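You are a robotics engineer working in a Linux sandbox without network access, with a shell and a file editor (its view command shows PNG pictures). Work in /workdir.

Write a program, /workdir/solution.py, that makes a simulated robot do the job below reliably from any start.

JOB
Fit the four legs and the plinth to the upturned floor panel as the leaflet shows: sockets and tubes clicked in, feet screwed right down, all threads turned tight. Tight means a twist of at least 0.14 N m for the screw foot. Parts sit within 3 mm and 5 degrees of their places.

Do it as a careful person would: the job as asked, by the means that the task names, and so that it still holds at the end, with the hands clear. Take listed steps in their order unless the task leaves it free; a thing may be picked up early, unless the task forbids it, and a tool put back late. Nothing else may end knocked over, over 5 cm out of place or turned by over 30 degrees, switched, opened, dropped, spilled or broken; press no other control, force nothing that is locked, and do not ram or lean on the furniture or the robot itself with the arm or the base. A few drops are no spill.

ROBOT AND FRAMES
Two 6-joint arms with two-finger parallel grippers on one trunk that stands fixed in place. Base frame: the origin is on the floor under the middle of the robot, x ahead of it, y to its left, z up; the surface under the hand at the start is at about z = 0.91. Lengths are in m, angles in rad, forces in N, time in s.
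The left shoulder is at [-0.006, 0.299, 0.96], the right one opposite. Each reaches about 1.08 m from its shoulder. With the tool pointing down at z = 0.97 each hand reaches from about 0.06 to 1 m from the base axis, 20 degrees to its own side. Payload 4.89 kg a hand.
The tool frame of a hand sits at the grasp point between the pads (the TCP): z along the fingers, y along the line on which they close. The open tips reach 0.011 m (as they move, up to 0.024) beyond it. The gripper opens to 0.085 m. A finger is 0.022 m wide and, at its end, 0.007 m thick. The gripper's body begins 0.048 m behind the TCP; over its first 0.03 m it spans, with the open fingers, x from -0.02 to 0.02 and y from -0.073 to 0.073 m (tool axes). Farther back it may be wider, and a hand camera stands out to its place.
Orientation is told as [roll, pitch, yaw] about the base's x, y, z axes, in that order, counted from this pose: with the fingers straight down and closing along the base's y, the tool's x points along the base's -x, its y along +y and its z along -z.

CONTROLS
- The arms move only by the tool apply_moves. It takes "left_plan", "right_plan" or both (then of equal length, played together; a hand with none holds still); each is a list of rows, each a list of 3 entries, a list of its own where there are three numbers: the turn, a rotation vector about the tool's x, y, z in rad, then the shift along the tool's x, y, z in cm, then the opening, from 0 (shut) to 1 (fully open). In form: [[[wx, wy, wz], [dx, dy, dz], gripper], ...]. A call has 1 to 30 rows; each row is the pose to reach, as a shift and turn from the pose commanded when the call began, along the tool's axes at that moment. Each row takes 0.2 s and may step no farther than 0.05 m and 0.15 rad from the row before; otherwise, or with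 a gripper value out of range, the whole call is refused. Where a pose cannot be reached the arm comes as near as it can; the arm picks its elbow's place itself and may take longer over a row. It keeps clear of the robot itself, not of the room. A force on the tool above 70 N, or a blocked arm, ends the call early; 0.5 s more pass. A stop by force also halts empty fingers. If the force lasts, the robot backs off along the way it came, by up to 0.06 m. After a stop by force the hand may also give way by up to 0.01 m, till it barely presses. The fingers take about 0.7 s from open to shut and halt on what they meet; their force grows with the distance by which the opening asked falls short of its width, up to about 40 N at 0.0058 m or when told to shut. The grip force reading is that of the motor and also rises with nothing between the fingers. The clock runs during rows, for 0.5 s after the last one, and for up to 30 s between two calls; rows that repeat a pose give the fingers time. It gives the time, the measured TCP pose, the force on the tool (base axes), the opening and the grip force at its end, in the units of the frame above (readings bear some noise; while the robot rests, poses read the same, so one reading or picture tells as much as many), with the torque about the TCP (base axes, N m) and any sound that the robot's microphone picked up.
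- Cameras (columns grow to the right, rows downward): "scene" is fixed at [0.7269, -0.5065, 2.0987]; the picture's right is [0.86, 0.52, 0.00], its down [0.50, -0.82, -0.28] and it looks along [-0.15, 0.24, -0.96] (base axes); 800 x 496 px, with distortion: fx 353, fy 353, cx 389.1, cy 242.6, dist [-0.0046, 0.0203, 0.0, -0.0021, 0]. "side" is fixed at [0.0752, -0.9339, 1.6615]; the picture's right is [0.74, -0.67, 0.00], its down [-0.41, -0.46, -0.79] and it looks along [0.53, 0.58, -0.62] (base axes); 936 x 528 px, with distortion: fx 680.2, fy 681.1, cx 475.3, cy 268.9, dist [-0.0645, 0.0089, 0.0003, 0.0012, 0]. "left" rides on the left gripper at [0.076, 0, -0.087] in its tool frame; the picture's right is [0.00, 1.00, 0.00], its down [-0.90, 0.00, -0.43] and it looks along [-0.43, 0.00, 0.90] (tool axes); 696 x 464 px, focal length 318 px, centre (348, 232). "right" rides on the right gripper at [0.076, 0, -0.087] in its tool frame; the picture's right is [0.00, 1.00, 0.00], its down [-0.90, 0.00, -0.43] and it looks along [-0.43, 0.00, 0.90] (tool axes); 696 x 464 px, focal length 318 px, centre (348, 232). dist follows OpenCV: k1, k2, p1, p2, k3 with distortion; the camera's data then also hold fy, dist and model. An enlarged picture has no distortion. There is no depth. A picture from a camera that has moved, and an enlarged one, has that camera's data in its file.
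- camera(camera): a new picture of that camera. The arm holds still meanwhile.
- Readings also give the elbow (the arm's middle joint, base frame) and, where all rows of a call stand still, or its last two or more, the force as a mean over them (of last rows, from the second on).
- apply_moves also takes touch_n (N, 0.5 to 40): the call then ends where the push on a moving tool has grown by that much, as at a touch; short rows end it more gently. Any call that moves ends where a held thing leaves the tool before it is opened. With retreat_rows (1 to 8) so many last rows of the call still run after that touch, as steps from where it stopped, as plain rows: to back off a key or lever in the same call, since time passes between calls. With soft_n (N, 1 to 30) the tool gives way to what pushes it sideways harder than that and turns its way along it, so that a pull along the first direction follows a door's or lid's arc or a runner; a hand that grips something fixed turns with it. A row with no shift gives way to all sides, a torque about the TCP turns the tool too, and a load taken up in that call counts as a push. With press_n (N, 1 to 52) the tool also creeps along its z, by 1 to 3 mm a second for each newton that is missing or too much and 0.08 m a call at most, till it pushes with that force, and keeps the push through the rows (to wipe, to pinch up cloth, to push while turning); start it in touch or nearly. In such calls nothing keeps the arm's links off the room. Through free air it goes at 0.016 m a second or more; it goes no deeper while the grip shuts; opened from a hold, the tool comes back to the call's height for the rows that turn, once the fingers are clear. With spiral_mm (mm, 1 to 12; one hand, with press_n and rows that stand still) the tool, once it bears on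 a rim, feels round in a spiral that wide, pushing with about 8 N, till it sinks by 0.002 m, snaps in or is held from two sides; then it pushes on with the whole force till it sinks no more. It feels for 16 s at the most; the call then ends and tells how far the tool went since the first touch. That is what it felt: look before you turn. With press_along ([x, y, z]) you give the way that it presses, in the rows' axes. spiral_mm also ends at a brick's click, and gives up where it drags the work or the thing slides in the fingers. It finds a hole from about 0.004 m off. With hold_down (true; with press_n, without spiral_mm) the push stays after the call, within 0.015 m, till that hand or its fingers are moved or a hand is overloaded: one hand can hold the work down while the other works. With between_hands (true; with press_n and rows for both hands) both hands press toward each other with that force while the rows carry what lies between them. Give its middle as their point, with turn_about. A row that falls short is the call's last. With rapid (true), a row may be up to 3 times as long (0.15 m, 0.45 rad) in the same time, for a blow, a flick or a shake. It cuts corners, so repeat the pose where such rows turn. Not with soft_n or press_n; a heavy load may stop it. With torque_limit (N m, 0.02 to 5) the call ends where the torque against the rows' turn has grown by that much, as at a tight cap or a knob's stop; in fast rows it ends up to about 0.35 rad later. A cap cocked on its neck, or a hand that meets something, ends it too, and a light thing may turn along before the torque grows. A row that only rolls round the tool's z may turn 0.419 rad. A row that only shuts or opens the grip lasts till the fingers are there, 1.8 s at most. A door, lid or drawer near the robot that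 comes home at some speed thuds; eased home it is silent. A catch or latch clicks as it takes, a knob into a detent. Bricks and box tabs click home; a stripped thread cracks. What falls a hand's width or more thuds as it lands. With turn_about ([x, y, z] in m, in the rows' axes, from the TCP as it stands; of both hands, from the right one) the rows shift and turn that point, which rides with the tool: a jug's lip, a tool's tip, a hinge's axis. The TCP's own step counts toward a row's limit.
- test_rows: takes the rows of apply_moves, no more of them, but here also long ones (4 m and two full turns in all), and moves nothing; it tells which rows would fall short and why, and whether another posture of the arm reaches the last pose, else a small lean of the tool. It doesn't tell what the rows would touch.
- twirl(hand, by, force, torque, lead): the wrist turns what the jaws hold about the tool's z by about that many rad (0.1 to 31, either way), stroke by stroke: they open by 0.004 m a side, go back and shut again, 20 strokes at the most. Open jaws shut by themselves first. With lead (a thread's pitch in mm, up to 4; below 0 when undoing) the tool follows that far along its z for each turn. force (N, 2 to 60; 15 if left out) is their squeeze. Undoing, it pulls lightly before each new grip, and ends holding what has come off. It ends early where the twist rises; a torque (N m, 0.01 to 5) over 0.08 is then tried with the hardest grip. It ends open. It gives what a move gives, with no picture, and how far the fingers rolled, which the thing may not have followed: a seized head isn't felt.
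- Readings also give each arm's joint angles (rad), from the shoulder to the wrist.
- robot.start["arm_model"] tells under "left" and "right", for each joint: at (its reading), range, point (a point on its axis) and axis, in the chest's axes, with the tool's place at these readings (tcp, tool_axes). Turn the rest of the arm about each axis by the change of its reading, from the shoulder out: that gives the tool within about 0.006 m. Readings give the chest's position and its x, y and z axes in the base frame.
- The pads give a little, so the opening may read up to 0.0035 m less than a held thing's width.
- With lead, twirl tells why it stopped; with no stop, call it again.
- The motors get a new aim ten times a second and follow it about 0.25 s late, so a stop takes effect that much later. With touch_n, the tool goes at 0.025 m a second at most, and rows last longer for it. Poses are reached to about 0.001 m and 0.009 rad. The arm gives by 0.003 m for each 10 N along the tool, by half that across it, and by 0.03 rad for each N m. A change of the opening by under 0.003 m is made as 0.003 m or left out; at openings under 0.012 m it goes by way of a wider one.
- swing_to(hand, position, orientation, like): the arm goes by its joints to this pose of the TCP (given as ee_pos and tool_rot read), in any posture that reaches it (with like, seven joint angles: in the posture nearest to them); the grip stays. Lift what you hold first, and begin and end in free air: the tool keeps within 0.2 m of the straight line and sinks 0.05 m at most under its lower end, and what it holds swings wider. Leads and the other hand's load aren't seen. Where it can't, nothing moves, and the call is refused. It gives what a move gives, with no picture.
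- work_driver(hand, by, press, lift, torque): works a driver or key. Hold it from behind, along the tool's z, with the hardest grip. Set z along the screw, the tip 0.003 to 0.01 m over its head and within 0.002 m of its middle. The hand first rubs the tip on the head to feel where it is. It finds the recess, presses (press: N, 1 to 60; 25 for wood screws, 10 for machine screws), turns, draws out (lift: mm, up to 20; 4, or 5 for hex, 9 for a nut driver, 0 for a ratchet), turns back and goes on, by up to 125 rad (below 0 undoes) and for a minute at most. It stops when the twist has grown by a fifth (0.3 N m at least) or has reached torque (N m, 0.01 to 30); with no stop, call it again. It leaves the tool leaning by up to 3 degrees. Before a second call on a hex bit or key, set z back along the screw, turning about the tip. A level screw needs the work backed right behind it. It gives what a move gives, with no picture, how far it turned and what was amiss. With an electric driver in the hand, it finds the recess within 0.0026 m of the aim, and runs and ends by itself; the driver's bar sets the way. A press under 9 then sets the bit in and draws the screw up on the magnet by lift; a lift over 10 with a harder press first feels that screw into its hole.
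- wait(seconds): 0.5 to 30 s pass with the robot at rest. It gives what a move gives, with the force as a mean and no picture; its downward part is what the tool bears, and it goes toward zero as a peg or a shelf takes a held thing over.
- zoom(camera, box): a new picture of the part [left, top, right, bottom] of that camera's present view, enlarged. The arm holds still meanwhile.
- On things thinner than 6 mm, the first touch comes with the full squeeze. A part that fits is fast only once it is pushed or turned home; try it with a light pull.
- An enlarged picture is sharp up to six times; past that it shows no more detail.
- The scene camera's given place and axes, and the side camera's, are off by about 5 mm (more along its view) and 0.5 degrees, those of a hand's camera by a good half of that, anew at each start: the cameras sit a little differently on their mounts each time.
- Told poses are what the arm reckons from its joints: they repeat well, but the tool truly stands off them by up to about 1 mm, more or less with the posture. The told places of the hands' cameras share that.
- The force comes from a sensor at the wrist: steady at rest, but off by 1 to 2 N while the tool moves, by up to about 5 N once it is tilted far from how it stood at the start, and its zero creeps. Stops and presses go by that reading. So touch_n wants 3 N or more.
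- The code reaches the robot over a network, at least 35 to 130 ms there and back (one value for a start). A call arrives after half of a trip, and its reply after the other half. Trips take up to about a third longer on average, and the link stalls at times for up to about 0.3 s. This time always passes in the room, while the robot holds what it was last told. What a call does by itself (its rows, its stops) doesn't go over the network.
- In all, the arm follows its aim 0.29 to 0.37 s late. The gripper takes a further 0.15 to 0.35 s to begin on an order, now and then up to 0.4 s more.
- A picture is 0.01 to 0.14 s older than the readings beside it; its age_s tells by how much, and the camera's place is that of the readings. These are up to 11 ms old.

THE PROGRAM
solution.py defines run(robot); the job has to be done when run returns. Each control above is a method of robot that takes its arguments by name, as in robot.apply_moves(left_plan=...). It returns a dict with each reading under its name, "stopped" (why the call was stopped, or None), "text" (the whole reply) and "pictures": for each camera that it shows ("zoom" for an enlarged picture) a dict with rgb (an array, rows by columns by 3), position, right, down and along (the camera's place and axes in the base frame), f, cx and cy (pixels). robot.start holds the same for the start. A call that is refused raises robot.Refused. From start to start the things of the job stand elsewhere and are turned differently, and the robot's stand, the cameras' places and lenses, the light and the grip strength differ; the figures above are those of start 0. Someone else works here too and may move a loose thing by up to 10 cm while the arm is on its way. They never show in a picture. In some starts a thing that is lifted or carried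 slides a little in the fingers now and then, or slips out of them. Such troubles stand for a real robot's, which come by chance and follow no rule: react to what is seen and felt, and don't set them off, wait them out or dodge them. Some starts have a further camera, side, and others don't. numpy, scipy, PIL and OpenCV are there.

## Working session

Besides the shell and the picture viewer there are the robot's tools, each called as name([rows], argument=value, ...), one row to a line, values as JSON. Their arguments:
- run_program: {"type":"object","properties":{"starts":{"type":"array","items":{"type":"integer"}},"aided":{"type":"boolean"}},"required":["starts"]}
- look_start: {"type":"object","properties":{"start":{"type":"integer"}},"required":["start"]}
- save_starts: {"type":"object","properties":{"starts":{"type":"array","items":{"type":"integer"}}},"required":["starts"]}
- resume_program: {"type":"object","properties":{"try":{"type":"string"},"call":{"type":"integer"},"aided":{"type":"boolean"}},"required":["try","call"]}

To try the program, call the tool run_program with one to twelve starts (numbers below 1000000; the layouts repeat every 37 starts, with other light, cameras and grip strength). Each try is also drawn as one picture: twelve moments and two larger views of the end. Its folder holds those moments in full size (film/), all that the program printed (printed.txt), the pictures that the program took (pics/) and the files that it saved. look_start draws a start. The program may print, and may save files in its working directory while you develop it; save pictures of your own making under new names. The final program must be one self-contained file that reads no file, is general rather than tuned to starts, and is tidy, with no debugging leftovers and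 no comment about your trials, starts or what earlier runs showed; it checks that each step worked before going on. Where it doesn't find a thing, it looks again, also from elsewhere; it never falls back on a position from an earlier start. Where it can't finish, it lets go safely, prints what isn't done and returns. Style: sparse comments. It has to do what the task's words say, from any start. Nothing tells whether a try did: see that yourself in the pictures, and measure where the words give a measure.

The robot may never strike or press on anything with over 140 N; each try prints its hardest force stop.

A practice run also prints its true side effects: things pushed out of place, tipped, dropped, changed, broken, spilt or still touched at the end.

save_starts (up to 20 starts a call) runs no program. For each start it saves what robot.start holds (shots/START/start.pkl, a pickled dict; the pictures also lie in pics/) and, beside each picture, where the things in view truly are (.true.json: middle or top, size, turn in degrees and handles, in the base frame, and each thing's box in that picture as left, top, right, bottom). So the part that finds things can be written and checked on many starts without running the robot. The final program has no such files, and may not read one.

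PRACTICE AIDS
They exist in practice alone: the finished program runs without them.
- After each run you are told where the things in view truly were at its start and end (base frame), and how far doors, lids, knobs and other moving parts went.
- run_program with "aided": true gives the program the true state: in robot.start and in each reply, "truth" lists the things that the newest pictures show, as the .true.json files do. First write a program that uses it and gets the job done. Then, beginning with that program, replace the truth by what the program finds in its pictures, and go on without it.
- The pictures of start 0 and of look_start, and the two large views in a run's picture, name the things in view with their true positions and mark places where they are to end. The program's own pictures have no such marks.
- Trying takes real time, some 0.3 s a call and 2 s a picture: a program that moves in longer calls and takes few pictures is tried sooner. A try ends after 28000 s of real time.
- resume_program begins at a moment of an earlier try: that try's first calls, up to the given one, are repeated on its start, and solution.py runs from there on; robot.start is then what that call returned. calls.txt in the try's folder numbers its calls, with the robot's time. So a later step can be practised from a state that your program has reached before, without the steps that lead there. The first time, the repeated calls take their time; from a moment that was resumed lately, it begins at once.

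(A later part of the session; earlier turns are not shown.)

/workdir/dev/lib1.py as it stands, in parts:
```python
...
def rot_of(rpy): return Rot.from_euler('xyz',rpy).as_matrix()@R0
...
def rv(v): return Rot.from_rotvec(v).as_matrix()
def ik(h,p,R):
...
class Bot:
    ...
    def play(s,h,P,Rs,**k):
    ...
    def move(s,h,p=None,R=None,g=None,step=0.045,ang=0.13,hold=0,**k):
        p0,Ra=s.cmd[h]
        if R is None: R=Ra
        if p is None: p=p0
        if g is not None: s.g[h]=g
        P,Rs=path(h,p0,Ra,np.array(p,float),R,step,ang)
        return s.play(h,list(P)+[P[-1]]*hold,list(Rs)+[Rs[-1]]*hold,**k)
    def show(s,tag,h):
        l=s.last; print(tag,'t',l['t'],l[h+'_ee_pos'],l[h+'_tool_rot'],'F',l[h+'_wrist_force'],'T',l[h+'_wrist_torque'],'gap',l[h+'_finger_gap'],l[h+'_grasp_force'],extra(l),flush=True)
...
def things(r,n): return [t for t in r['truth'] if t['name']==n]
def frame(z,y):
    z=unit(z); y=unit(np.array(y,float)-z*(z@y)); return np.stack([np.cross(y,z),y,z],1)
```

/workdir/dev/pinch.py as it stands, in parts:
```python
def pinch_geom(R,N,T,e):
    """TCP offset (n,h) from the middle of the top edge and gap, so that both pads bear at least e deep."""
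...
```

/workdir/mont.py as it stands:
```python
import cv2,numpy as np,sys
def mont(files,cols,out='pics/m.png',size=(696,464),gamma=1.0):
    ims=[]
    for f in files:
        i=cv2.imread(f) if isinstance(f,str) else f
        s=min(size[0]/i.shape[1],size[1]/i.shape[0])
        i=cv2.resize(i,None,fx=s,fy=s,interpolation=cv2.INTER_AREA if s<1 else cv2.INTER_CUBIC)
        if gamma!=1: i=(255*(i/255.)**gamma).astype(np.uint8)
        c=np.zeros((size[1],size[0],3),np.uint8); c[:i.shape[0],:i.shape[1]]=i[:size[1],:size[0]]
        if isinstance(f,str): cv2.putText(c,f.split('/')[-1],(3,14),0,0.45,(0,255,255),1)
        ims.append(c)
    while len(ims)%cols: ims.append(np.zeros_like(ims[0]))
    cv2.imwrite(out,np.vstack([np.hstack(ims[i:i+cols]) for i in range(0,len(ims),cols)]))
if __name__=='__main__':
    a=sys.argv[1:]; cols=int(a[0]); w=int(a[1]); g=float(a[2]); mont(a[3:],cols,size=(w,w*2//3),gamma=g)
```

run_program(starts=[11,9,0,20], aided=true)

```text
start 11: the program ran to its end; ended at 46 s after 19 calls; force stops 0; side effects: legs plinth is still touched; legs plinth does not stay where it was left; picture: runs/013_start11/film.png
truly, at the start (base frame, m): unit floor panel middle [0.794, -0.053, 0.928], turned -90.0 degrees; plinth board middle [1.02, -0.05, 0.991], turned -90.0 degrees; leg socket middle [0.746, 0.186, 0.941], turned -99.0 degrees; leg socket middle [0.619, 0.33, 0.932], turned -58.0 degrees; leg socket middle [0.654, -0.315, 0.941], turned -43.0 degrees; leg socket middle [0.637, -0.42, 0.94], turned 146.0 degrees; leg tube middle [0.83, 0.228, 0.935], turned 36.0 degrees; leg tube middle [0.806, 0.335, 0.935], turned -51.0 degrees; leg tube middle [0.795, -0.279, 0.935], turned -5.0 degrees; leg tube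 middle [0.846, -0.384, 0.935], turned 14.0 degrees; screw foot middle [1.029, 0.227, 0.935], turned -13.0 degrees; screw foot middle [0.934, 0.36, 0.935], turned -179.0 degrees; screw foot middle [0.916, -0.313, 0.945], turned -90.0 degrees; screw foot middle [0.884, -0.465, 0.935], turned 61.0 degrees; leg parts board middle [0.794, -0.053, 0.925], turned -90.0 degrees
truly, at the end (base frame, m): unit floor panel middle [0.794, -0.053, 0.928], turned -90.0 degrees; plinth board middle [0.87, -0.053, 1.076], turned -90.0 degrees; leg socket middle [0.746, 0.186, 0.941], turned -99.0 degrees; leg socket middle [0.619, 0.33, 0.932], turned -58.0 degrees; leg socket middle [0.654, -0.315, 0.941], turned -43.0 degrees; leg socket middle [0.637, -0.42, 0.94], turned 146.0 degrees; leg tube middle [0.83, 0.228, 0.935], turned 36.0 degrees; leg tube middle [0.806, 0.335, 0.935], turned -51.0 degrees; leg tube middle [0.795, -0.279, 0.935], turned -5.0 degrees; leg tube middle [0.846, -0.384, 0.935], turned 14.0 degrees; screw foot middle [1.029, 0.227, 0.935], turned -13.0 degrees; screw foot middle [0.934, 0.36, 0.935], turned -179.0 degrees; screw foot middle [0.916, -0.313, 0.945], turned -90.0 degrees; screw foot middle [0.884, -0.465, 0.935], turned 61.0 degrees; leg parts board middle [0.794, -0.053, 0.925], turned -90.0 degrees; plinth stand middle [1.034, -0.05, 0.929], turned -90.0 degrees
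[[ 7.07106781e-01  6.12323400e-17  7.07106781e-01]
 [ 4.32978028e-17 -1.00000000e+00  4.32978028e-17]
 [ 7.07106781e-01  0.00000000e+00 -7.07106781e-01]] [(array([ 0.2597813 ,  1.03167728,  0.75568635,  2.55570027,  1.75344411,
       -2.95581963]), np.float64(0.7594684333840191)), (array([ 0.13737153,  0.92642318,  0.96145405,  2.66854282,  1.66777941,
       -3.04415023]), np.float64(0.7245610860969884))]
at t 17.6 [0.9888, 0.0799, 0.9922] [-0.004, 0.787, 3.138] F [0.5, 0.8, -1.7] T [-0.08, -0.12, -0.1] gap 0.0644 0.1 []
at t 17.6 [0.988, -0.1801, 0.9927] [-0.002, 0.782, 3.136] F [-1.1, -1.1, 0.3] T [0.12, -0.05, 0.07] gap 0.0644 0.1 []
shut t 19.8 [0.9888, 0.0797, 0.9923] [-0.002, 0.787, 3.14] F [0.5, -0.1, -1.3] T [0.3, -0.16, 0.57] gap 0.041 45.1 []
shut t 19.8 [0.9879, -0.1798, 0.9928] [-0.002, 0.782, 3.138] F [-1.0, -0.3, 0.8] T [-0.28, 0.02, -0.52] gap 0.041 45.2 []
   truth [('plinth board', [1.02, -0.05, 0.991], -90.0, 0), ('plinth stand', [1.034, -0.05, 0.929], -90.0, 0)]
up t 21.6 [0.9893, 0.0799, 1.0316] [-0.003, 0.782, 3.14] F [1.3, -0.7, -4.6] T [0.25, 0.08, 0.44] gap 0.041 45.6 []
up t 21.6 [0.9888, -0.1796, 1.032] [-0.004, 0.775, 3.14] F [-1.3, 0.3, -2.9] T [-0.2, 0.17, -0.39] gap 0.041 45.9 []
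   truth [('plinth board', [1.021, -0.05, 1.03], -90.0, 1), ('plinth stand', [1.034, -0.05, 0.929], -90.0, 0)]
over t 25.4 [0.836, 0.0771, 1.0825] [0.002, 0.782, -3.14] F [1.6, -0.1, -4.0] T [-0.01, 0.17, -0.04] gap 0.041 45.5 []
over t 25.4 [0.836, -0.1828, 1.0834] [0.0, 0.777, 3.142] F [-1.4, -0.9, -2.8] T [0.01, 0.2, 0.14] gap 0.041 45.7 []
   truth [('plinth board', [0.868, -0.053, 1.081], -90.0, 2), ('plinth stand', [1.034, -0.05, 0.929], -90.0, 0)]
   truth [('plinth board', [0.87, -0.053, 1.076], -90.0, 13), ('plinth stand', [1.034, -0.05, 0.929], -90.0, 0)]

start 9: the program ran to its end; ended at 47 s after 19 calls; force stops 0; side effects: legs plinth is still touched; legs plinth does not stay where it was left; picture: runs/013_start9/film.png
truly, at the start (base frame, m): unit floor panel middle [0.639, -0.1, 0.928], turned -90.0 degrees; plinth board middle [0.889, -0.06, 0.991], turned -88.0 degrees; leg socket middle [0.481, 0.179, 0.94], turned -41.0 degrees; leg socket middle [0.507, 0.315, 0.931], turned -44.0 degrees; leg socket middle [0.475, -0.36, 0.94], turned -136.0 degrees; leg socket middle [0.533, -0.514, 0.931], turned -128.0 degrees; leg tube middle [0.605, 0.166, 0.935], turned 56.0 degrees; leg tube middle [0.7, 0.241, 0.935], turned -51.0 degrees; leg tube middle [0.608, -0.423, 0.976], turned -48.0 degrees; leg tube middle [0.643, -0.503, 0.934], turned -90.0 degrees; screw foot middle [0.676, 0.13, 0.944], turned -44.0 degrees; screw foot middle [0.629, 0.242, 0.944], turned 98.0 degrees; screw foot middle [0.761, -0.36, 0.945], turned -90.0 degrees; screw foot middle [0.681, -0.414, 0.944], turned 108.0 degrees; leg parts board middle [0.639, -0.1, 0.925], turned -90.0 degrees
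truly, at the end (base frame, m): unit floor panel middle [0.639, -0.1, 0.928], turned -90.0 degrees; plinth board middle [0.713, -0.1, 1.072], turned -90.0 degrees; leg socket middle [0.507, 0.315, 0.931], turned -44.0 degrees; leg socket middle [0.475, -0.36, 0.94], turned -136.0 degrees; leg socket middle [0.533, -0.514, 0.931], turned -128.0 degrees; leg tube middle [0.605, 0.166, 0.935], turned 56.0 degrees; leg tube middle [0.7, 0.241, 0.935], turned -51.0 degrees; leg tube middle [0.608, -0.423, 0.976], turned -48.0 degrees; leg tube middle [0.643, -0.503, 0.934], turned -90.0 degrees; screw foot middle [0.676, 0.13, 0.944], turned -44.0 degrees; screw foot middle [0.629, 0.242, 0.944], turned 98.0 degrees; screw foot middle [0.761, -0.36, 0.945], turned -90.0 degrees; screw foot middle [0.681, -0.414, 0.944], turned 108.0 degrees; leg parts board middle [0.639, -0.1, 0.925], turned -90.0 degrees; plinth stand middle [0.902, -0.059, 0.929], turned -88.0 degrees; switch parts board middle [0.649, -0.1, 0.731], turned 90.0 degrees
[[ 7.06676031e-01  3.48994967e-02  7.06676031e-01]
 [ 2.46776708e-02 -9.99390827e-01  2.46776708e-02]
 [ 7.07106781e-01  1.28355897e-18 -7.07106781e-01]] [(array([ 0.33322821,  0.73157621,  1.31923479,  2.80156199,  1.8280966 ,
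       -2.87532461]), np.float64(0.6459319071005909)), (array([ 0.1380955 ,  0.6378161 ,  1.493862  ,  2.91440955,  1.64369705,
       -3.06849744]), np.float64(0.5999151918777567))]
at t 17.7 [0.8531, 0.0686, 0.9927] [0.0, 0.785, -3.105] F [2.1, 0.3, -0.7] T [-0.01, 0.14, -0.04] gap 0.0643 0.0 []
at t 17.7 [0.8617, -0.1899, 0.9924] [-0.002, 0.785, -3.112] F [-1.3, -0.2, 1.4] T [-0.03, -0.05, 0.0] gap 0.064 0.1 []
shut t 20.1 [0.8531, 0.0687, 0.9926] [0.0, 0.785, -3.107] F [2.4, -1.2, -0.6] T [0.39, 0.12, 0.53] gap 0.0408 39.3 []
shut t 20.1 [0.8618, -0.1904, 0.9924] [-0.003, 0.78, -3.11] F [-0.6, 1.3, 1.1] T [-0.6, 0.01, -0.51] gap 0.0408 39.2 []
   truth [('plinth board', [0.889, -0.06, 0.991], -88.0, 0), ('plinth stand', [0.902, -0.059, 0.929], -88.0, 0)]
up t 21.9 [0.8536, 0.0693, 1.0316] [-0.002, 0.779, -3.107] F [2.1, -1.1, -4.1] T [0.29, 0.23, 0.33] gap 0.0408 39.3 []
up t 21.9 [0.8626, -0.1896, 1.0314] [-0.001, 0.78, -3.11] F [-1.4, 2.6, -2.8] T [-0.46, 0.09, -0.48] gap 0.0408 39.8 []
   truth [('plinth board', [0.89, -0.059, 1.03], -88.0, 1), ('plinth stand', [0.902, -0.059, 0.929], -88.0, 0)]
over t 26.0 [0.6804, 0.0289, 1.0825] [0.005, 0.779, -3.137] F [1.9, -4.1, -3.6] T [-0.38, 0.36, -0.62] gap 0.0408 40.2 []
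over t 26.0 [0.6809, -0.2305, 1.0827] [-0.003, 0.779, -3.138] F [-0.9, 5.3, -2.6] T [0.28, 0.08, 0.43] gap 0.0408 39.5 []
   truth [('plinth board', [0.713, -0.101, 1.08], -90.0, 5), ('plinth stand', [0.902, -0.059, 0.929], -88.0, 0)]
   truth [('plinth board', [0.713, -0.1, 1.072], -90.0, 22), ('plinth stand', [0.902, -0.059, 0.929], -88.0, 0)]

start 0: the program ran to its end; ended at 47 s after 19 calls; force stops 0; side effects: legs plinth is still touched; picture: runs/013_start0/film.png
truly, at the start (base frame, m): unit floor panel middle [0.574, -0.046, 0.928], turned -90.0 degrees; plinth board middle [0.852, -0.024, 0.991], turned -83.0 degrees; leg socket middle [0.483, 0.204, 0.947], turned -89.0 degrees; leg socket middle [0.422, 0.283, 0.94], turned -174.0 degrees; leg socket middle [0.42, -0.301, 0.938], turned -134.0 degrees; leg socket middle [0.442, -0.398, 0.941], turned -26.0 degrees; leg tube middle [0.569, 0.225, 0.935], turned 151.0 degrees; leg tube middle [0.639, 0.259, 0.935], turned 155.0 degrees; leg tube middle [0.572, -0.301, 0.935], turned -167.0 degrees; leg tube middle [0.555, -0.418, 0.935], turned -170.0 degrees; screw foot middle [0.513, 0.356, 0.935], turned -39.0 degrees; screw foot middle [0.743, 0.335, 0.944], turned 172.0 degrees; screw foot middle [0.656, -0.305, 0.944], turned 72.0 degrees; screw foot middle [0.66, -0.431, 0.944], turned 165.0 degrees; leg parts board middle [0.583, -0.055, 0.925], turned -89.0 degrees
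truly, at the end (base frame, m): unit floor panel middle [0.574, -0.046, 0.928], turned -90.0 degrees; plinth board middle [0.665, -0.04, 1.057], turned -83.0 degrees; leg socket middle [0.42, -0.301, 0.938], turned -134.0 degrees; leg socket middle [0.442, -0.398, 0.941], turned -26.0 degrees; leg tube middle [0.569, 0.225, 0.935], turned 3.0 degrees; leg tube middle [0.639, 0.259, 0.935], turned 6.0 degrees; leg tube middle [0.572, -0.301, 0.935], turned -3.0 degrees; leg tube middle [0.555, -0.418, 0.935], turned 1.0 degrees; screw foot middle [0.513, 0.356, 0.935], turned -39.0 degrees; screw foot middle [0.743, 0.335, 0.944], turned 172.0 degrees; screw foot middle [0.656, -0.305, 0.944], turned 72.0 degrees; screw foot middle [0.66, -0.431, 0.944], turned 165.0 degrees; plinth stand middle [0.656, -0.035, 0.964], turned -82.0 degrees; leg parts board middle [0.583, -0.055, 0.925], turned -89.0 degrees
[[ 7.01836114e-01  1.21869343e-01  7.01836114e-01]
 [ 8.61746391e-02 -9.92546152e-01  8.61746391e-02]
 [ 7.07106781e-01 -4.88230438e-18 -7.07106781e-01]] [(array([ 0.33140555,  0.6233309 ,  1.50822218,  2.86375169,  1.8858249 ,
       -2.80964915]), np.float64(0.595923739782925)), (array([ 0.17332606,  0.60600247,  1.55002293,  2.94076911,  1.60695908,
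       -3.10540623]), np.float64(0.5841320053022174))]
at t 17.5 [0.805, 0.1008, 0.9924] [0.003, 0.78, -3.019] F [-0.7, -1.1, -1.8] T [0.15, -0.27, 0.14] gap 0.0644 0.0 ['right hand out of reach, approached as far as the arm can: row 2 (row 2: joint 6 at its end (1 is at the shoulder); short by 0.034 m and 0.035 rad)']
at t 17.5 [0.8156, -0.1556, 1.019] [-0.028, 0.787, -3.074] F [-1.0, -1.2, -2.2] T [0.12, -0.37, 0.12] gap 0.0644 0.0 ['right hand out of reach, approached as far as the arm can: row 2 (row 2: joint 6 at its end (1 is at the shoulder); short by 0.034 m and 0.035 rad)']
shut t 19.2 [0.8049, 0.101, 0.9925] [0.003, 0.78, -3.021] F [-1.1, -0.3, -1.8] T [-0.08, -0.24, -0.31] gap 0.0407 40.0 []
shut t 19.2 [0.8156, -0.1556, 1.019] [-0.026, 0.785, -3.074] F [-1.2, -1.1, -2.7] T [0.11, -0.45, 0.12] gap 0.0 30.0 []
   truth [('plinth board', [0.852, -0.024, 0.992], -83.0, 0), ('plinth stand', [0.865, -0.022, 0.929], -83.0, 0)]
up t 21.1 [0.805, 0.1015, 1.0317] [-0.026, 0.782, -3.035] F [0.5, -0.7, -8.5] T [1.04, 0.01, 0.28] gap 0.0414 40.1 []
up t 21.1 [0.8159, -0.1564, 1.0592] [-0.026, 0.785, -3.074] F [-1.6, -1.1, -3.0] T [0.13, -0.51, 0.09] gap 0.0 30.0 []
   truth [('plinth board', [0.852, -0.023, 1.015], -83.0, 13), ('plinth stand', [0.85, -0.021, 0.935], -83.0, 6)]
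over t 25.7 [0.6165, 0.0843, 1.0836] [0.0, 0.777, 3.136] F [1.2, -1.5, -6.5] T [0.6, -0.22, 0.25] gap 0.0433 39.8 []
over t 25.7 [0.5949, -0.1701, 1.1101] [-0.026, 0.785, 3.091] F [-1.0, -1.0, -2.0] T [0.08, -0.35, 0.11] gap 0.0 30.1 []
   truth [('plinth board', [0.665, -0.04, 1.056], -83.0, 17), ('plinth stand', [0.657, -0.034, 0.964], -82.0, 6)]
   truth [('plinth board', [0.665, -0.04, 1.057], -83.0, 18), ('plinth stand', [0.656, -0.035, 0.964], -82.0, 6)]

start 20: the program ran to its end; ended at 49 s after 19 calls; force stops 0; side effects: legs plinth is still touched; legs plinth does not stay where it was left; picture: runs/013_start20/film.png
truly, at the start (base frame, m): unit floor panel middle [0.73, -0.148, 0.928], turned -90.0 degrees; plinth board middle [1.005, -0.099, 0.991], turned -101.0 degrees; leg socket middle [0.676, 0.084, 0.941], turned -50.0 degrees; leg socket middle [0.659, 0.269, 0.932], turned -172.0 degrees; leg socket middle [0.634, -0.409, 0.947], turned -90.0 degrees; leg socket middle [0.689, -0.532, 0.941], turned -93.0 degrees; leg tube middle [0.807, 0.122, 0.935], turned -20.0 degrees; leg tube middle [0.7, 0.175, 0.935], turned -19.0 degrees; leg tube middle [0.769, -0.385, 0.935], turned -7.0 degrees; leg tube middle [0.747, -0.663, 0.926], turned -128.0 degrees; screw foot middle [0.768, 0.231, 0.944], turned 57.0 degrees; screw foot middle [0.92, 0.213, 0.929], turned -30.0 degrees; screw foot middle [0.854, -0.408, 0.945], turned -90.0 degrees; screw foot middle [0.897, -0.561, 0.935], turned -9.0 degrees; leg parts board middle [0.73, -0.148, 0.925], turned -90.0 degrees
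truly, at the end (base frame, m): unit floor panel middle [0.73, -0.148, 0.928], turned -90.0 degrees; plinth board middle [0.843, -0.137, 1.074], turned -91.0 degrees; leg socket middle [0.676, 0.084, 0.941], turned -50.0 degrees; leg socket middle [0.659, 0.269, 0.932], turned -172.0 degrees; leg socket middle [0.634, -0.409, 0.947], turned -90.0 degrees; leg socket middle [0.689, -0.532, 0.941], turned -93.0 degrees; leg tube middle [0.807, 0.122, 0.935], turned -20.0 degrees; leg tube middle [0.7, 0.175, 0.935], turned -19.0 degrees; leg tube middle [0.769, -0.385, 0.935], turned -7.0 degrees; leg tube middle [0.747, -0.663, 0.926], turned -128.0 degrees; screw foot middle [0.768, 0.231, 0.944], turned 57.0 degrees; screw foot middle [0.92, 0.213, 0.929], turned -30.0 degrees; screw foot middle [0.854, -0.408, 0.945], turned -90.0 degrees; screw foot middle [0.897, -0.561, 0.935], turned -9.0 degrees; leg parts board middle [0.73, -0.148, 0.925], turned -90.0 degrees; plinth stand middle [1.018, -0.102, 0.929], turned -101.0 degrees
[[ 6.94115238e-01 -1.90808995e-01  6.94115238e-01]
 [-1.34922335e-01 -9.81627183e-01 -1.34922335e-01]
 [ 7.07106781e-01 -4.50017865e-18 -7.07106781e-01]] [(array([ 0.27036909,  1.10123016,  0.62185276,  2.50694354,  1.62619298,
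       -3.0861108 ]), np.float64(0.7778908278239978)), (array([ 0.13339686,  0.82628216,  1.14636095,  2.73110509,  1.798809  ,
       -2.90740996]), np.float64(0.6866606636174205))]
at t 19.4 [0.9988, 0.0328, 0.992] [0.015, 0.782, 2.984] F [0.2, -0.4, 0.7] T [0.08, 0.14, 0.0] gap 0.0644 0.0 []
at t 19.4 [0.9498, -0.2205, 0.9921] [0.0, 0.784, 2.953] F [-1.0, 0.8, 0.3] T [-0.07, -0.07, -0.05] gap 0.0644 0.1 []
shut t 21.9 [0.9993, 0.035, 0.9922] [0.009, 0.789, 2.974] F [-0.8, 3.2, 1.1] T [0.21, 0.12, -0.27] gap 0.0409 48.5 []
shut t 21.9 [0.9501, -0.2219, 0.9924] [0.002, 0.785, 2.948] F [-0.8, -2.7, 0.5] T [0.13, -0.02, 0.11] gap 0.0409 49.0 []
   truth [('plinth board', [1.006, -0.099, 0.991], -102.0, 0), ('plinth stand', [1.018, -0.102, 0.929], -101.0, 0)]
up t 23.7 [0.9992, 0.035, 1.0299] [0.009, 0.777, 2.972] F [-0.2, 4.1, -4.3] T [0.11, 0.12, -0.36] gap 0.0409 48.7 []
up t 23.7 [0.9499, -0.2219, 1.0303] [0.005, 0.776, 2.948] F [-0.9, -4.5, -1.5] T [0.27, 0.16, 0.17] gap 0.0409 48.9 []
   truth [('plinth board', [1.006, -0.099, 1.029], -102.0, 1), ('plinth stand', [1.018, -0.102, 0.929], -101.0, 0)]
over t 27.9 [0.8118, -0.0052, 1.0809] [-0.007, 0.779, 3.119] F [3.6, 7.8, -2.6] T [0.14, 0.21, 0.33] gap 0.0409 47.8 ['right hand out of reach, approached as far as the arm can: row 10 (row 10: joint 6 at its end (1 is at the shoulder); short by 0.009 m and 0.035 rad)']
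over t 27.9 [0.8087, -0.2667, 1.081] [0.0, 0.777, 3.105] F [-4.3, -7.8, -2.9] T [-0.2, 0.22, 0.64] gap 0.0409 48.9 ['right hand out of reach, approached as far as the arm can: row 10 (row 10: joint 6 at its end (1 is at the shoulder); short by 0.009 m and 0.035 rad)']
   truth [('plinth board', [0.843, -0.136, 1.078], -91.0, 4), ('plinth stand', [1.018, -0.102, 0.929], -101.0, 0)]
   truth [('plinth board', [0.843, -0.137, 1.074], -91.0, 12), ('plinth stand', [1.018, -0.102, 0.929], -101.0, 0)]
```

```bash
cd /workdir
cat > dev/e11.py <<'EOF'
def run(robot):
    b=Bot(robot)
    pl=things(robot.start,'plinth board')[0]; pa=things(robot.start,'unit floor panel')[0]
    def tr():
        r=robot.camera(camera='scene')
        print('   truth',[(t['name'],t['centre'],t['yaw'],t['tilt']) for t in r['truth'] if 'plinth' in t['name']])
    y=np.radians(pl['yaw']); L=np.array([np.cos(y),np.sin(y),0]); N=np.cross(EZ,L); T=0.016
    c=np.array(pl['centre'])+(0.0415-T/2)*N; c[2]=pl['foot_top_z'][1]; back=0.074
    if N[0]<0: N=-N; L=-L; back=0.036
    if c[2]<1.06: back=0.008
    piv=c-back*N; piv[2]=0.91
    h='left' if c[1]>0 else 'right'; o='left' if h=='right' else 'right'; so=1 if o=='left' else -1; Ls=L*np.sign(L[1])*so
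    ax=np.cross(N,EZ); m=np.radians(40)
    def pose(th,lam,e):
        z=np.cos(m)*(np.sin(lam)*N-np.cos(lam)*EZ)+np.sin(m)*Ls; R=frame(z,np.cos(lam)*N+np.sin(lam)*EZ)
        if R[:,0]@Ls>0: R=R@np.diag([-1,-1,1.])
        if R[:,0]@EZ<0: R=R@np.diag([-1,-1,1.])
        n,h0,g,_=pinch_geom(R,N,T,e); Q=rv(ax*th)
        return piv+Q@(c+n*N+h0*EZ-piv),Q@R,g
    for lam in np.radians(np.arange(0,75,2)):
        if ik(h,*pose(0,lam,0.009)[:2])[1]<0.811: break
    for th in np.radians(np.arange(0,40,1)):
        p,R,g=pose(th,0,0.026)
        if ik(h,p,R)[1]<0.811 and ik(h,p+rv(ax*th)@EZ*0.04,R)[1]<0.813: break
    print(h,'lam',np.degrees(lam),'th',np.degrees(th))
    b.move(o,[0.45,so*0.5,1.25],rot_of([0,0,0]),g=1)
    p,R,g=pose(0,lam,0.009); z=R[:,2]; yy=R[:,1]*np.sign(R[:,1]@N); print(g,ik(h,p,R))
    b.move(h,p-0.1*z+0.03*EZ,R,g=(g+0.02)/0.085); b.cmd[h]=b.pose(h); b.move(h,p-0.04*z,R); b.cmd[h]=b.pose(h); b.move(h,p,R,touch_n=5); b.show('at',h)
    P=[];Rs=[];G=g+0.02
    for t in np.arange(0,21)/20:
        for l in lam*np.arange(0,1.01,0.05):
            p,R,g=pose(th*t,l,0.009+0.017*t*t)
            if ik(h,p,R)[1]<0.811: break
        if P: l=max(l,l0-0.1)
        l=max(l,lam*(1-t)); l0=l; p,R,g=pose(th*t,l,0.009+0.017*t*t)
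        yy=R[:,1]*np.sign(R[:,1]@N); P.append(p-yy*(G-g)/2); Rs.append(R)
    b.play(h,P[:11],Rs[:11]); b.show('half',h); tr()
    b.play(h,P[11:],Rs[11:]); b.show('tipped',h); tr(); robot.camera(camera='side')
    for gg in (G-0.01,0.03,0.022):
        if gg<=G: b.move(h,p-yy*(gg-T)/2,R,g=gg/0.085)
    b.move(h,p,R,g=0); b.show('shut',h); tr()
    up=rv(ax*th)@EZ
    b.move(h,p+0.025*up,step=0.004); b.show('up',h); tr()
    b.move(h,p+0.05*up,step=0.004); b.show('up',h); tr()
    b.move(h,p+0.08*up-0.05*N,step=0.01); b.show('up',h); tr()
    b.move(h,[pa['centre'][0]+0.05,p[1],1.16],rv(-ax*th)@R,step=0.02); b.show('over',h); tr()
    robot.wait(seconds=20); tr(); robot.camera(camera='side'); robot.camera(camera=h)
EOF
cat dev/lib1.py dev/pinch.py dev/e11.py > solution.py
```

```text
(no output)
```

run_program(starts=[11,2,28,17], aided=true)

```text
start 11: the program ran to its end; ended at 52 s after 26 calls; force stops 0; side effects: none; picture: runs/014_start11/film.png
truly, at the start (base frame, m): unit floor panel middle [0.794, -0.053, 0.928], turned -90.0 degrees; plinth board middle [1.02, -0.05, 0.991], turned -90.0 degrees; leg socket middle [0.746, 0.186, 0.941], turned -99.0 degrees; leg socket middle [0.619, 0.33, 0.932], turned -58.0 degrees; leg socket middle [0.654, -0.315, 0.941], turned -43.0 degrees; leg socket middle [0.637, -0.42, 0.94], turned 146.0 degrees; leg tube middle [0.83, 0.228, 0.935], turned 36.0 degrees; leg tube middle [0.806, 0.335, 0.935], turned -51.0 degrees; leg tube middle [0.795, -0.279, 0.935], turned -5.0 degrees; leg tube middle [0.846, -0.384, 0.935], turned 14.0 degrees; screw foot middle [1.029, 0.227, 0.935], turned -13.0 degrees; screw foot middle [0.934, 0.36, 0.935], turned -179.0 degrees; screw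 foot middle [0.916, -0.313, 0.945], turned -90.0 degrees; screw foot middle [0.884, -0.465, 0.935], turned 61.0 degrees; leg parts board middle [0.794, -0.053, 0.925], turned -90.0 degrees
truly, at the end (base frame, m): unit floor panel middle [0.794, -0.053, 0.928], turned -90.0 degrees; plinth board middle [1.021, -0.05, 0.991], turned -90.0 degrees; leg socket middle [0.746, 0.186, 0.941], turned -99.0 degrees; leg socket middle [0.619, 0.33, 0.932], turned -58.0 degrees; leg socket middle [0.654, -0.315, 0.941], turned -43.0 degrees; leg socket middle [0.637, -0.42, 0.94], turned 146.0 degrees; leg tube middle [0.83, 0.228, 0.935], turned 36.0 degrees; leg tube middle [0.806, 0.335, 0.935], turned -51.0 degrees; leg tube middle [0.795, -0.279, 0.935], turned -5.0 degrees; leg tube middle [0.846, -0.384, 0.935], turned 14.0 degrees; screw foot middle [1.029, 0.227, 0.935], turned -13.0 degrees; screw foot middle [0.934, 0.36, 0.935], turned -179.0 degrees; screw foot middle [0.916, -0.313, 0.945], turned -90.0 degrees; screw foot middle [0.884, -0.465, 0.935], turned 61.0 degrees; leg parts board middle [0.794, -0.053, 0.925], turned -90.0 degrees; plinth stand middle [1.034, -0.05, 0.929], turned -90.0 degrees
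right lam 48.00000000000001 th 25.0
0.03895009457709792 (array([0.09456089, 1.24903131, 0.29701648, 2.43184883, 0.94447994,
       1.64885625]), np.float64(0.8080219554627405))
at t 9.9 [1.039, -0.0507, 1.0581] [0.967, 0.444, -1.018] F [-0.1, -1.1, 2.2] T [-0.08, 0.17, 0.08] gap 0.0593 0.0 []
half t 13.8 [0.9961, -0.0503, 1.07] [0.771, 0.546, -1.107] F [0.6, -0.8, 1.8] T [-0.04, 0.16, 0.09] gap 0.0593 0.1 []
   truth [('plinth board', [1.021, -0.05, 0.991], -90.0, 0), ('plinth stand', [1.034, -0.05, 0.929], -90.0, 0)]
tipped t 16.6 [0.962, -0.0502, 1.0712] [0.551, 0.625, -1.23] F [0.5, -0.4, 2.2] T [-0.12, 0.14, 0.06] gap 0.0593 0.1 []
   truth [('plinth board', [1.021, -0.05, 0.991], -90.0, 0), ('plinth stand', [1.034, -0.05, 0.929], -90.0, 0)]
shut t 23.2 [0.9812, -0.0507, 1.0802] [0.551, 0.623, -1.23] F [0.0, -0.6, 1.7] T [-0.06, 0.07, 0.02] gap 0.0 33.9 []
   truth [('plinth board', [1.021, -0.05, 0.991], -90.0, 0), ('plinth stand', [1.034, -0.05, 0.929], -90.0, 0)]
up t 25.4 [0.9714, -0.0508, 1.103] [0.551, 0.623, -1.23] F [0.3, -0.7, 1.3] T [0.0, 0.09, 0.04] gap 0.0 33.9 []
   truth [('plinth board', [1.021, -0.05, 0.991], -90.0, 0), ('plinth stand', [1.034, -0.05, 0.929], -90.0, 0)]
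up t 27.7 [0.9607, -0.0506, 1.1256] [0.551, 0.623, -1.23] F [0.1, -0.7, 1.3] T [-0.01, 0.06, 0.03] gap 0.0 34.1 []
   truth [('plinth board', [1.021, -0.05, 0.991], -90.0, 0), ('plinth stand', [1.034, -0.05, 0.929], -90.0, 0)]
up t 29.9 [0.8977, -0.0506, 1.1527] [0.551, 0.623, -1.23] F [0.6, -0.4, 1.1] T [-0.01, 0.11, 0.06] gap 0.0 34.2 []
   truth [('plinth board', [1.021, -0.05, 0.991], -90.0, 0), ('plinth stand', [1.034, -0.05, 0.929], -90.0, 0)]
over t 31.5 [0.8436, -0.0507, 1.1607] [0.005, 0.703, -1.565] F [0.8, 0.1, 1.6] T [-0.11, 0.06, 0.09] gap 0.0 33.6 []
   truth [('plinth board', [1.021, -0.05, 0.991], -90.0, 0), ('plinth stand', [1.034, -0.05, 0.929], -90.0, 0)]
   truth [('plinth board', [1.021, -0.05, 0.991], -90.0, 0), ('plinth stand', [1.034, -0.05, 0.929], -90.0, 0)]

start 2: the program ran to its end; ended at 51 s after 26 calls; force stops 0; side effects: none; picture: runs/014_start2/film.png
truly, at the start (base frame, m): unit floor panel middle [0.739, -0.05, 0.928], turned -90.0 degrees; plinth board middle [0.967, -0.037, 0.991], turned -90.0 degrees; leg socket middle [0.708, 0.21, 0.941], turned 66.0 degrees; leg socket middle [0.59, 0.312, 0.941], turned -36.0 degrees; leg socket middle [0.59, -0.286, 0.941], turned 174.0 degrees; leg socket middle [0.591, -0.458, 0.931], turned 63.0 degrees; leg tube middle [0.812, 0.195, 0.976], turned -152.0 degrees; leg tube middle [0.792, 0.274, 0.935], turned -35.0 degrees; leg tube middle [0.784, -0.299, 0.935], turned 27.0 degrees; leg tube middle [0.762, -0.434, 0.935], turned 56.0 degrees; screw foot middle [0.919, 0.228, 0.935], turned 133.0 degrees; screw foot middle [0.799, 0.364, 0.935], turned -92.0 degrees; screw foot middle [0.862, -0.31, 0.945], turned -90.0 degrees; screw foot middle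 [0.84, -0.475, 0.929], turned 170.0 degrees; leg parts board middle [0.739, -0.05, 0.925], turned -90.0 degrees
truly, at the end (base frame, m): unit floor panel middle [0.739, -0.05, 0.928], turned -90.0 degrees; plinth board middle [0.957, -0.037, 0.991], turned -89.0 degrees; leg socket middle [0.708, 0.21, 0.941], turned 66.0 degrees; leg socket middle [0.59, 0.312, 0.941], turned -36.0 degrees; leg socket middle [0.59, -0.286, 0.941], turned 174.0 degrees; leg socket middle [0.591, -0.458, 0.931], turned 63.0 degrees; leg tube middle [0.812, 0.195, 0.976], turned -152.0 degrees; leg tube middle [0.792, 0.274, 0.935], turned -35.0 degrees; leg tube middle [0.784, -0.299, 0.935], turned 27.0 degrees; leg tube middle [0.762, -0.434, 0.935], turned 56.0 degrees; screw foot middle [0.919, 0.228, 0.935], turned 133.0 degrees; screw foot middle [0.799, 0.364, 0.935], turned -92.0 degrees; screw foot middle [0.862, -0.31, 0.945], turned -90.0 degrees; screw foot middle [0.84, -0.475, 0.929], turned 170.0 degrees; leg parts board middle [0.739, -0.05, 0.925], turned -90.0 degrees; plinth stand middle [0.97, -0.036, 0.929], turned -89.0 degrees
right lam 28.0 th 17.0
0.023720563515678774 (array([0.10932743, 1.16940174, 0.25882973, 1.99201032, 0.92765746,
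       1.69147912]), np.float64(0.8101790941610428))
at t 8.6 [0.9907, -0.0375, 1.0714] [0.602, 0.602, -1.204] F [-5.0, 0.3, 3.7] T [-0.34, -0.32, -0.5] gap 0.0432 0.0 []
half t 12.3 [0.9615, -0.0371, 1.0769] [0.499, 0.634, -1.264] F [-0.1, 0.1, 3.8] T [-0.22, -0.36, -0.39] gap 0.0437 1.4 []
   truth [('plinth board', [0.954, -0.037, 0.989], -90.0, 5), ('plinth stand', [0.972, -0.037, 0.929], -90.0, 0)]
tipped t 15.2 [0.9397, -0.0372, 1.0785] [0.402, 0.661, -1.321] F [-0.2, 1.0, 11.1] T [-0.2, -0.63, -0.39] gap 0.0439 3.8 []
   truth [('plinth board', [0.952, -0.037, 0.989], -89.0, 5), ('plinth stand', [0.97, -0.036, 0.929], -89.0, 0)]
shut t 21.8 [0.952, -0.0375, 1.0773] [0.379, 0.66, -1.337] F [-3.9, 0.4, 2.5] T [-0.24, -0.34, -0.39] gap 0.0 34.1 []
   truth [('plinth board', [0.957, -0.037, 0.991], -89.0, 0), ('plinth stand', [0.97, -0.036, 0.929], -89.0, 0)]
up t 24.0 [0.9455, -0.0371, 1.102] [0.381, 0.66, -1.337] F [-3.5, 0.8, 1.9] T [-0.21, -0.31, -0.37] gap 0.0 34.1 []
   truth [('plinth board', [0.957, -0.037, 0.991], -89.0, 0), ('plinth stand', [0.97, -0.036, 0.929], -89.0, 0)]
up t 26.2 [0.9379, -0.037, 1.1259] [0.381, 0.66, -1.337] F [-4.2, 0.5, 2.4] T [-0.24, -0.38, -0.43] gap 0.0 34.3 []
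   truth [('plinth board', [0.957, -0.037, 0.991], -89.0, 0), ('plinth stand', [0.97, -0.036, 0.929], -89.0, 0)]
up t 28.4 [0.8796, -0.0367, 1.1543] [0.381, 0.66, -1.337] F [-3.5, 0.2, 2.2] T [-0.19, -0.3, -0.36] gap 0.0 33.9 []
   truth [('plinth board', [0.957, -0.037, 0.991], -89.0, 0), ('plinth stand', [0.97, -0.036, 0.929], -89.0, 0)]
over t 30.3 [0.7889, -0.0358, 1.1599] [0.003, 0.697, -1.573] F [-2.9, 0.4, 1.9] T [-0.2, -0.31, -0.24] gap 0.0 33.9 []
   truth [('plinth board', [0.957, -0.037, 0.991], -89.0, 0), ('plinth stand', [0.97, -0.036, 0.929], -89.0, 0)]
   truth [('plinth board', [0.957, -0.037, 0.991], -89.0, 0), ('plinth stand', [0.97, -0.036, 0.929], -89.0, 0)]

start 28: the program ran to its end; ended at 53 s after 26 calls; force stops 0; side effects: legs plinth is still touched; picture: runs/014_start28/film.png
truly, at the start (base frame, m): unit floor panel middle [0.789, -0.15, 0.928], turned -90.0 degrees; plinth board middle [1.047, -0.129, 0.991], turned 86.0 degrees; leg socket middle [0.623, 0.128, 0.94], turned -160.0 degrees; leg socket middle [0.624, 0.235, 0.938], turned 113.0 degrees; leg socket middle [0.651, -0.396, 0.941], turned -102.0 degrees; leg socket middle [0.694, -0.576, 0.932], turned -19.0 degrees; leg tube middle [0.767, 0.094, 0.935], turned 123.0 degrees; leg tube middle [0.761, 0.213, 0.935], turned -113.0 degrees; leg tube middle [0.847, -0.441, 0.935], turned 121.0 degrees; leg tube middle [0.762, -0.47, 0.935], turned 107.0 degrees; screw foot middle [0.863, 0.11, 0.944], turned -20.0 degrees; screw foot middle [1.001, 0.23, 0.929], turned 78.0 degrees; screw foot middle [0.905, -0.574, 0.929], turned 176.0 degrees; screw foot middle [0.804, -0.569, 0.933], turned -25.0 degrees
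truly, at the end (base frame, m): unit floor panel middle [0.789, -0.15, 0.928], turned -90.0 degrees; plinth board middle [0.873, -0.127, 1.08], turned 86.0 degrees; leg socket middle [0.623, 0.128, 0.94], turned -160.0 degrees; leg socket middle [0.624, 0.235, 0.938], turned 113.0 degrees; leg socket middle [0.651, -0.396, 0.941], turned -102.0 degrees; leg socket middle [0.694, -0.576, 0.932], turned -19.0 degrees; leg tube middle [0.767, 0.094, 0.935], turned 123.0 degrees; leg tube middle [0.761, 0.213, 0.935], turned -113.0 degrees; leg tube middle [0.847, -0.441, 0.935], turned 121.0 degrees; leg tube middle [0.762, -0.47, 0.935], turned 107.0 degrees; screw foot middle [0.863, 0.11, 0.944], turned -20.0 degrees; screw foot middle [1.001, 0.23, 0.929], turned 78.0 degrees; screw foot middle [0.905, -0.574, 0.929], turned 176.0 degrees; screw foot middle [0.804, -0.569, 0.933], turned -25.0 degrees; leg parts board middle [0.789, -0.15, 0.925], turned -90.0 degrees; plinth stand middle [1.035, -0.125, 0.929], turned -89.0 degrees
right lam 24.000000000000004 th 14.0
0.02195976082660912 (array([0.01162932, 1.12703717, 0.30464151, 1.90999753, 0.90801799,
       1.66521606]), np.float64(0.8075559755237278))
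at t 10.6 [1.0052, -0.1267, 1.0735] [0.525, 0.628, -1.314] F [-0.8, -0.5, 1.8] T [-0.13, 0.0, 0.05] gap 0.0424 0.0 []
half t 14.3 [0.9789, -0.1248, 1.0722] [0.431, 0.657, -1.368] F [-0.1, -0.2, 1.9] T [-0.16, 0.07, 0.07] gap 0.0424 0.1 []
   truth [('plinth board', [1.023, -0.127, 1.001], 86.0, 18), ('plinth stand', [1.035, -0.125, 0.929], -89.0, 0)]
tipped t 17.2 [0.9628, -0.1238, 1.0642] [0.325, 0.673, -1.433] F [-0.9, -0.1, 1.5] T [-0.1, 0.03, 0.11] gap 0.0428 0.2 []
   truth [('plinth board', [1.013, -0.126, 1.002], 86.0, 25), ('plinth stand', [1.035, -0.125, 0.929], -89.0, 0)]
shut t 23.1 [0.9749, -0.1239, 1.0674] [0.324, 0.673, -1.431] F [-1.4, 0.9, 2.2] T [-0.15, -0.05, 0.12] gap 0.016 41.3 []
   truth [('plinth board', [1.027, -0.127, 1.0], 86.0, 15), ('plinth stand', [1.035, -0.125, 0.929], -89.0, 0)]
up t 25.5 [0.9689, -0.1239, 1.0907] [0.318, 0.674, -1.437] F [-0.5, -0.3, -4.9] T [-0.08, 0.12, 0.03] gap 0.016 40.9 []
   truth [('plinth board', [1.021, -0.127, 1.023], 86.0, 15), ('plinth stand', [1.035, -0.125, 0.929], -89.0, 0)]
up t 27.8 [0.9635, -0.1241, 1.115] [0.318, 0.675, -1.436] F [-0.3, -0.3, -4.9] T [-0.08, 0.1, 0.03] gap 0.016 40.7 []
   truth [('plinth board', [1.015, -0.127, 1.047], 86.0, 15), ('plinth stand', [1.035, -0.125, 0.929], -89.0, 0)]
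up t 30.0 [0.9053, -0.12, 1.1438] [0.32, 0.674, -1.434] F [-0.1, -0.7, -4.7] T [-0.06, 0.13, 0.06] gap 0.016 40.3 []
   truth [('plinth board', [0.957, -0.123, 1.076], 86.0, 15), ('plinth stand', [1.035, -0.125, 0.929], -89.0, 0)]
over t 31.7 [0.8383, -0.1251, 1.1591] [0.016, 0.702, -1.623] F [-0.4, -0.3, -4.4] T [-0.13, -0.06, 0.01] gap 0.016 41.1 []
   truth [('plinth board', [0.873, -0.127, 1.081], 86.0, 1), ('plinth stand', [1.035, -0.125, 0.929], -89.0, 0)]
   truth [('plinth board', [0.873, -0.127, 1.08], 86.0, 1), ('plinth stand', [1.035, -0.125, 0.929], -89.0, 0)]

start 17: the program ran to its end; ended at 53 s after 26 calls; force stops 0; side effects: none; picture: runs/014_start17/film.png
truly, at the start (base frame, m): unit floor panel middle [0.734, -0.066, 0.928], turned -90.0 degrees; plinth board middle [1.002, 0.044, 0.991], turned -99.0 degrees; leg socket middle [0.571, 0.195, 0.938], turned 51.0 degrees; leg socket middle [0.603, 0.336, 0.938], turned -156.0 degrees; leg socket middle [0.57, -0.337, 0.94], turned -117.0 degrees; leg socket middle [0.691, -0.438, 0.94], turned -2.0 degrees; leg tube middle [0.749, 0.194, 0.976], turned -90.0 degrees; leg tube middle [0.712, 0.272, 0.935], turned 7.0 degrees; leg tube middle [0.784, -0.299, 0.976], turned 57.0 degrees; leg tube middle [0.796, -0.38, 0.935], turned -28.0 degrees; screw foot middle [0.82, 0.312, 0.945], turned 44.0 degrees; screw foot middle [0.929, 0.332, 0.932], turned 96.0 degrees; screw foot middle [0.893, -0.375, 0.945], turned -77.0 degrees; screw foot middle [0.895, -0.464, 0.944], turned 123.0 degrees; leg parts board middle [0.734, -0.066, 0.925], turned -90.0 degrees
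truly, at the end (base frame, m): unit floor panel middle [0.734, -0.066, 0.928], turned -90.0 degrees; plinth board middle [1.002, 0.043, 0.991], turned -99.0 degrees; leg socket middle [0.571, 0.195, 0.938], turned 51.0 degrees; leg socket middle [0.603, 0.336, 0.938], turned -156.0 degrees; leg socket middle [0.57, -0.337, 0.94], turned -117.0 degrees; leg socket middle [0.691, -0.438, 0.94], turned -2.0 degrees; leg tube middle [0.749, 0.194, 0.976], turned -90.0 degrees; leg tube middle [0.712, 0.272, 0.935], turned 7.0 degrees; leg tube middle [0.784, -0.299, 0.976], turned 57.0 degrees; leg tube middle [0.796, -0.38, 0.935], turned -28.0 degrees; screw foot middle [0.82, 0.312, 0.945], turned 44.0 degrees; screw foot middle [0.929, 0.332, 0.932], turned 96.0 degrees; screw foot middle [0.893, -0.375, 0.945], turned -77.0 degrees; screw foot middle [0.895, -0.464, 0.944], turned 123.0 degrees; leg parts board middle [0.734, -0.066, 0.925], turned -90.0 degrees; plinth stand middle [1.015, 0.041, 0.929], turned -99.0 degrees
left lam 48.00000000000001 th 26.0
0.038950094577097916 (array([0.0815371 , 1.23525908, 0.30889194, 2.33591022, 0.81767606,
       1.50152131]), np.float64(0.8072911373164878))
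at t 10.2 [1.0214, 0.0409, 1.0571] [-0.972, 0.445, 0.854] F [-0.6, -1.5, 1.9] T [0.28, 0.1, 0.16] gap 0.0592 0.0 []
half t 14.0 [0.9774, 0.0478, 1.0693] [-0.777, 0.536, 0.951] F [0.1, -1.3, 1.9] T [0.29, 0.11, 0.07] gap 0.0592 0.0 []
   truth [('plinth board', [1.002, 0.043, 0.991], -99.0, 0), ('plinth stand', [1.015, 0.041, 0.929], -99.0, 0)]
tipped t 16.9 [0.9424, 0.0528, 1.0697] [-0.567, 0.616, 1.059] F [-0.5, -1.0, 1.7] T [0.27, 0.01, 0.09] gap 0.0592 0.2 []
   truth [('plinth board', [1.002, 0.043, 0.991], -99.0, 0), ('plinth stand', [1.015, 0.041, 0.929], -99.0, 0)]
shut t 23.4 [0.961, 0.0498, 1.0798] [-0.567, 0.616, 1.059] F [-0.7, -1.0, 2.2] T [0.3, 0.0, 0.12] gap 0.0 34.5 []
   truth [('plinth board', [1.002, 0.043, 0.991], -99.0, 0), ('plinth stand', [1.015, 0.041, 0.929], -99.0, 0)]
up t 25.7 [0.9503, 0.0519, 1.1019] [-0.569, 0.616, 1.059] F [-0.4, -1.4, 1.1] T [0.23, 0.01, 0.1] gap 0.0 34.0 []
   truth [('plinth board', [1.002, 0.043, 0.991], -99.0, 0), ('plinth stand', [1.015, 0.041, 0.929], -99.0, 0)]
up t 28.0 [0.9396, 0.0531, 1.1244] [-0.569, 0.616, 1.059] F [-0.9, -1.9, 1.8] T [0.34, -0.01, 0.15] gap 0.0 34.4 []
   truth [('plinth board', [1.002, 0.043, 0.991], -99.0, 0), ('plinth stand', [1.015, 0.041, 0.929], -99.0, 0)]
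up t 30.3 [0.8775, 0.0633, 1.1517] [-0.569, 0.614, 1.059] F [-0.3, -1.5, 1.4] T [0.27, 0.04, 0.1] gap 0.0 34.4 []
   truth [('plinth board', [1.002, 0.043, 0.991], -99.0, 0), ('plinth stand', [1.015, 0.041, 0.929], -99.0, 0)]
over t 32.2 [0.7842, 0.0495, 1.1593] [-0.009, 0.695, 1.414] F [0.0, -1.2, 1.1] T [0.24, 0.01, 0.01] gap 0.0 34.4 []
   truth [('plinth board', [1.002, 0.043, 0.991], -99.0, 0), ('plinth stand', [1.015, 0.041, 0.929], -99.0, 0)]
   truth [('plinth board', [1.002, 0.043, 0.991], -99.0, 0), ('plinth stand', [1.015, 0.041, 0.929], -99.0, 0)]
```

```bash
cd /workdir
cat > t_tmp.py <<'EOF'
import pickle,numpy as np,cv2,sys
from mont import mont
ims=[]
for s in range(37):
    d=pickle.load(open(f'shots/{s}/start.pkl','rb'))['pictures']['scene']
    X,Y=np.meshgrid(np.arange(1.5,0.2,-0.005),np.arange(0.8,-1.0,-0.005),indexing='ij')
    R=np.stack([d['right'],d['down'],d['along']],1); v=(np.stack([X,Y,0*X+0.915],-1)-d['position'])@R
    u=(v[...,:2]/v[...,2:]*d['f']+[d['cx'],d['cy']]).astype(np.float32)
    i=cv2.remap(d['rgb'][...,::-1].copy(),u[...,0],u[...,1],1); i=(255*(i/255.)**0.65).astype(np.uint8)
    cv2.putText(i,str(s),(3,18),0,0.6,(0,255,255),2); ims.append(i)
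    if s<3: print({k:v for k,v in d.items() if k!='rgb'})
mont(ims[:36],6,size=(330,238))
EOF
python3 t_tmp.py
```

```text
{'position': array([ 0.7269, -0.5065,  2.0987]), 'right': array([0.8558, 0.5173, 0.    ]), 'down': array([ 0.4964, -0.8213, -0.2813]), 'along': array([-0.1455,  0.2407, -0.9596]), 'f': 353.0, 'cx': 389.1, 'cy': 242.6, 'fy': 353.0, 'dist': array([-0.0046,  0.0203,  0.    , -0.0021,  0.    ]), 'model': 'radial', 'age_s': 0.074}
{'position': array([ 0.8124, -0.1421,  2.1428]), 'right': array([0.5197, 0.8543, 0.    ]), 'down': array([ 0.8504, -0.5173, -0.096 ]), 'along': array([-0.0821,  0.0499, -0.9954]), 'f': 462.1, 'cx': 389.1, 'cy': 242.6, 'fy': 462.1, 'dist': array([-0.0046,  0.0203,  0.    , -0.0021,  0.    ]), 'model': 'radial', 'age_s': 0.081}
{'position': array([ 0.4783, -0.3164,  2.2045]), 'right': array([ 0.5286, -0.8489,  0.    ]), 'down': array([-0.8245, -0.5135, -0.2377]), 'along': array([ 0.2018,  0.1257, -0.9713]), 'f': 591.8, 'cx': 389.1, 'cy': 242.6, 'fy': 591.7, 'dist': array([-0.0046,  0.0203,  0.    , -0.0021,  0.    ]), 'model': 'radial', 'age_s': 0.115}
```

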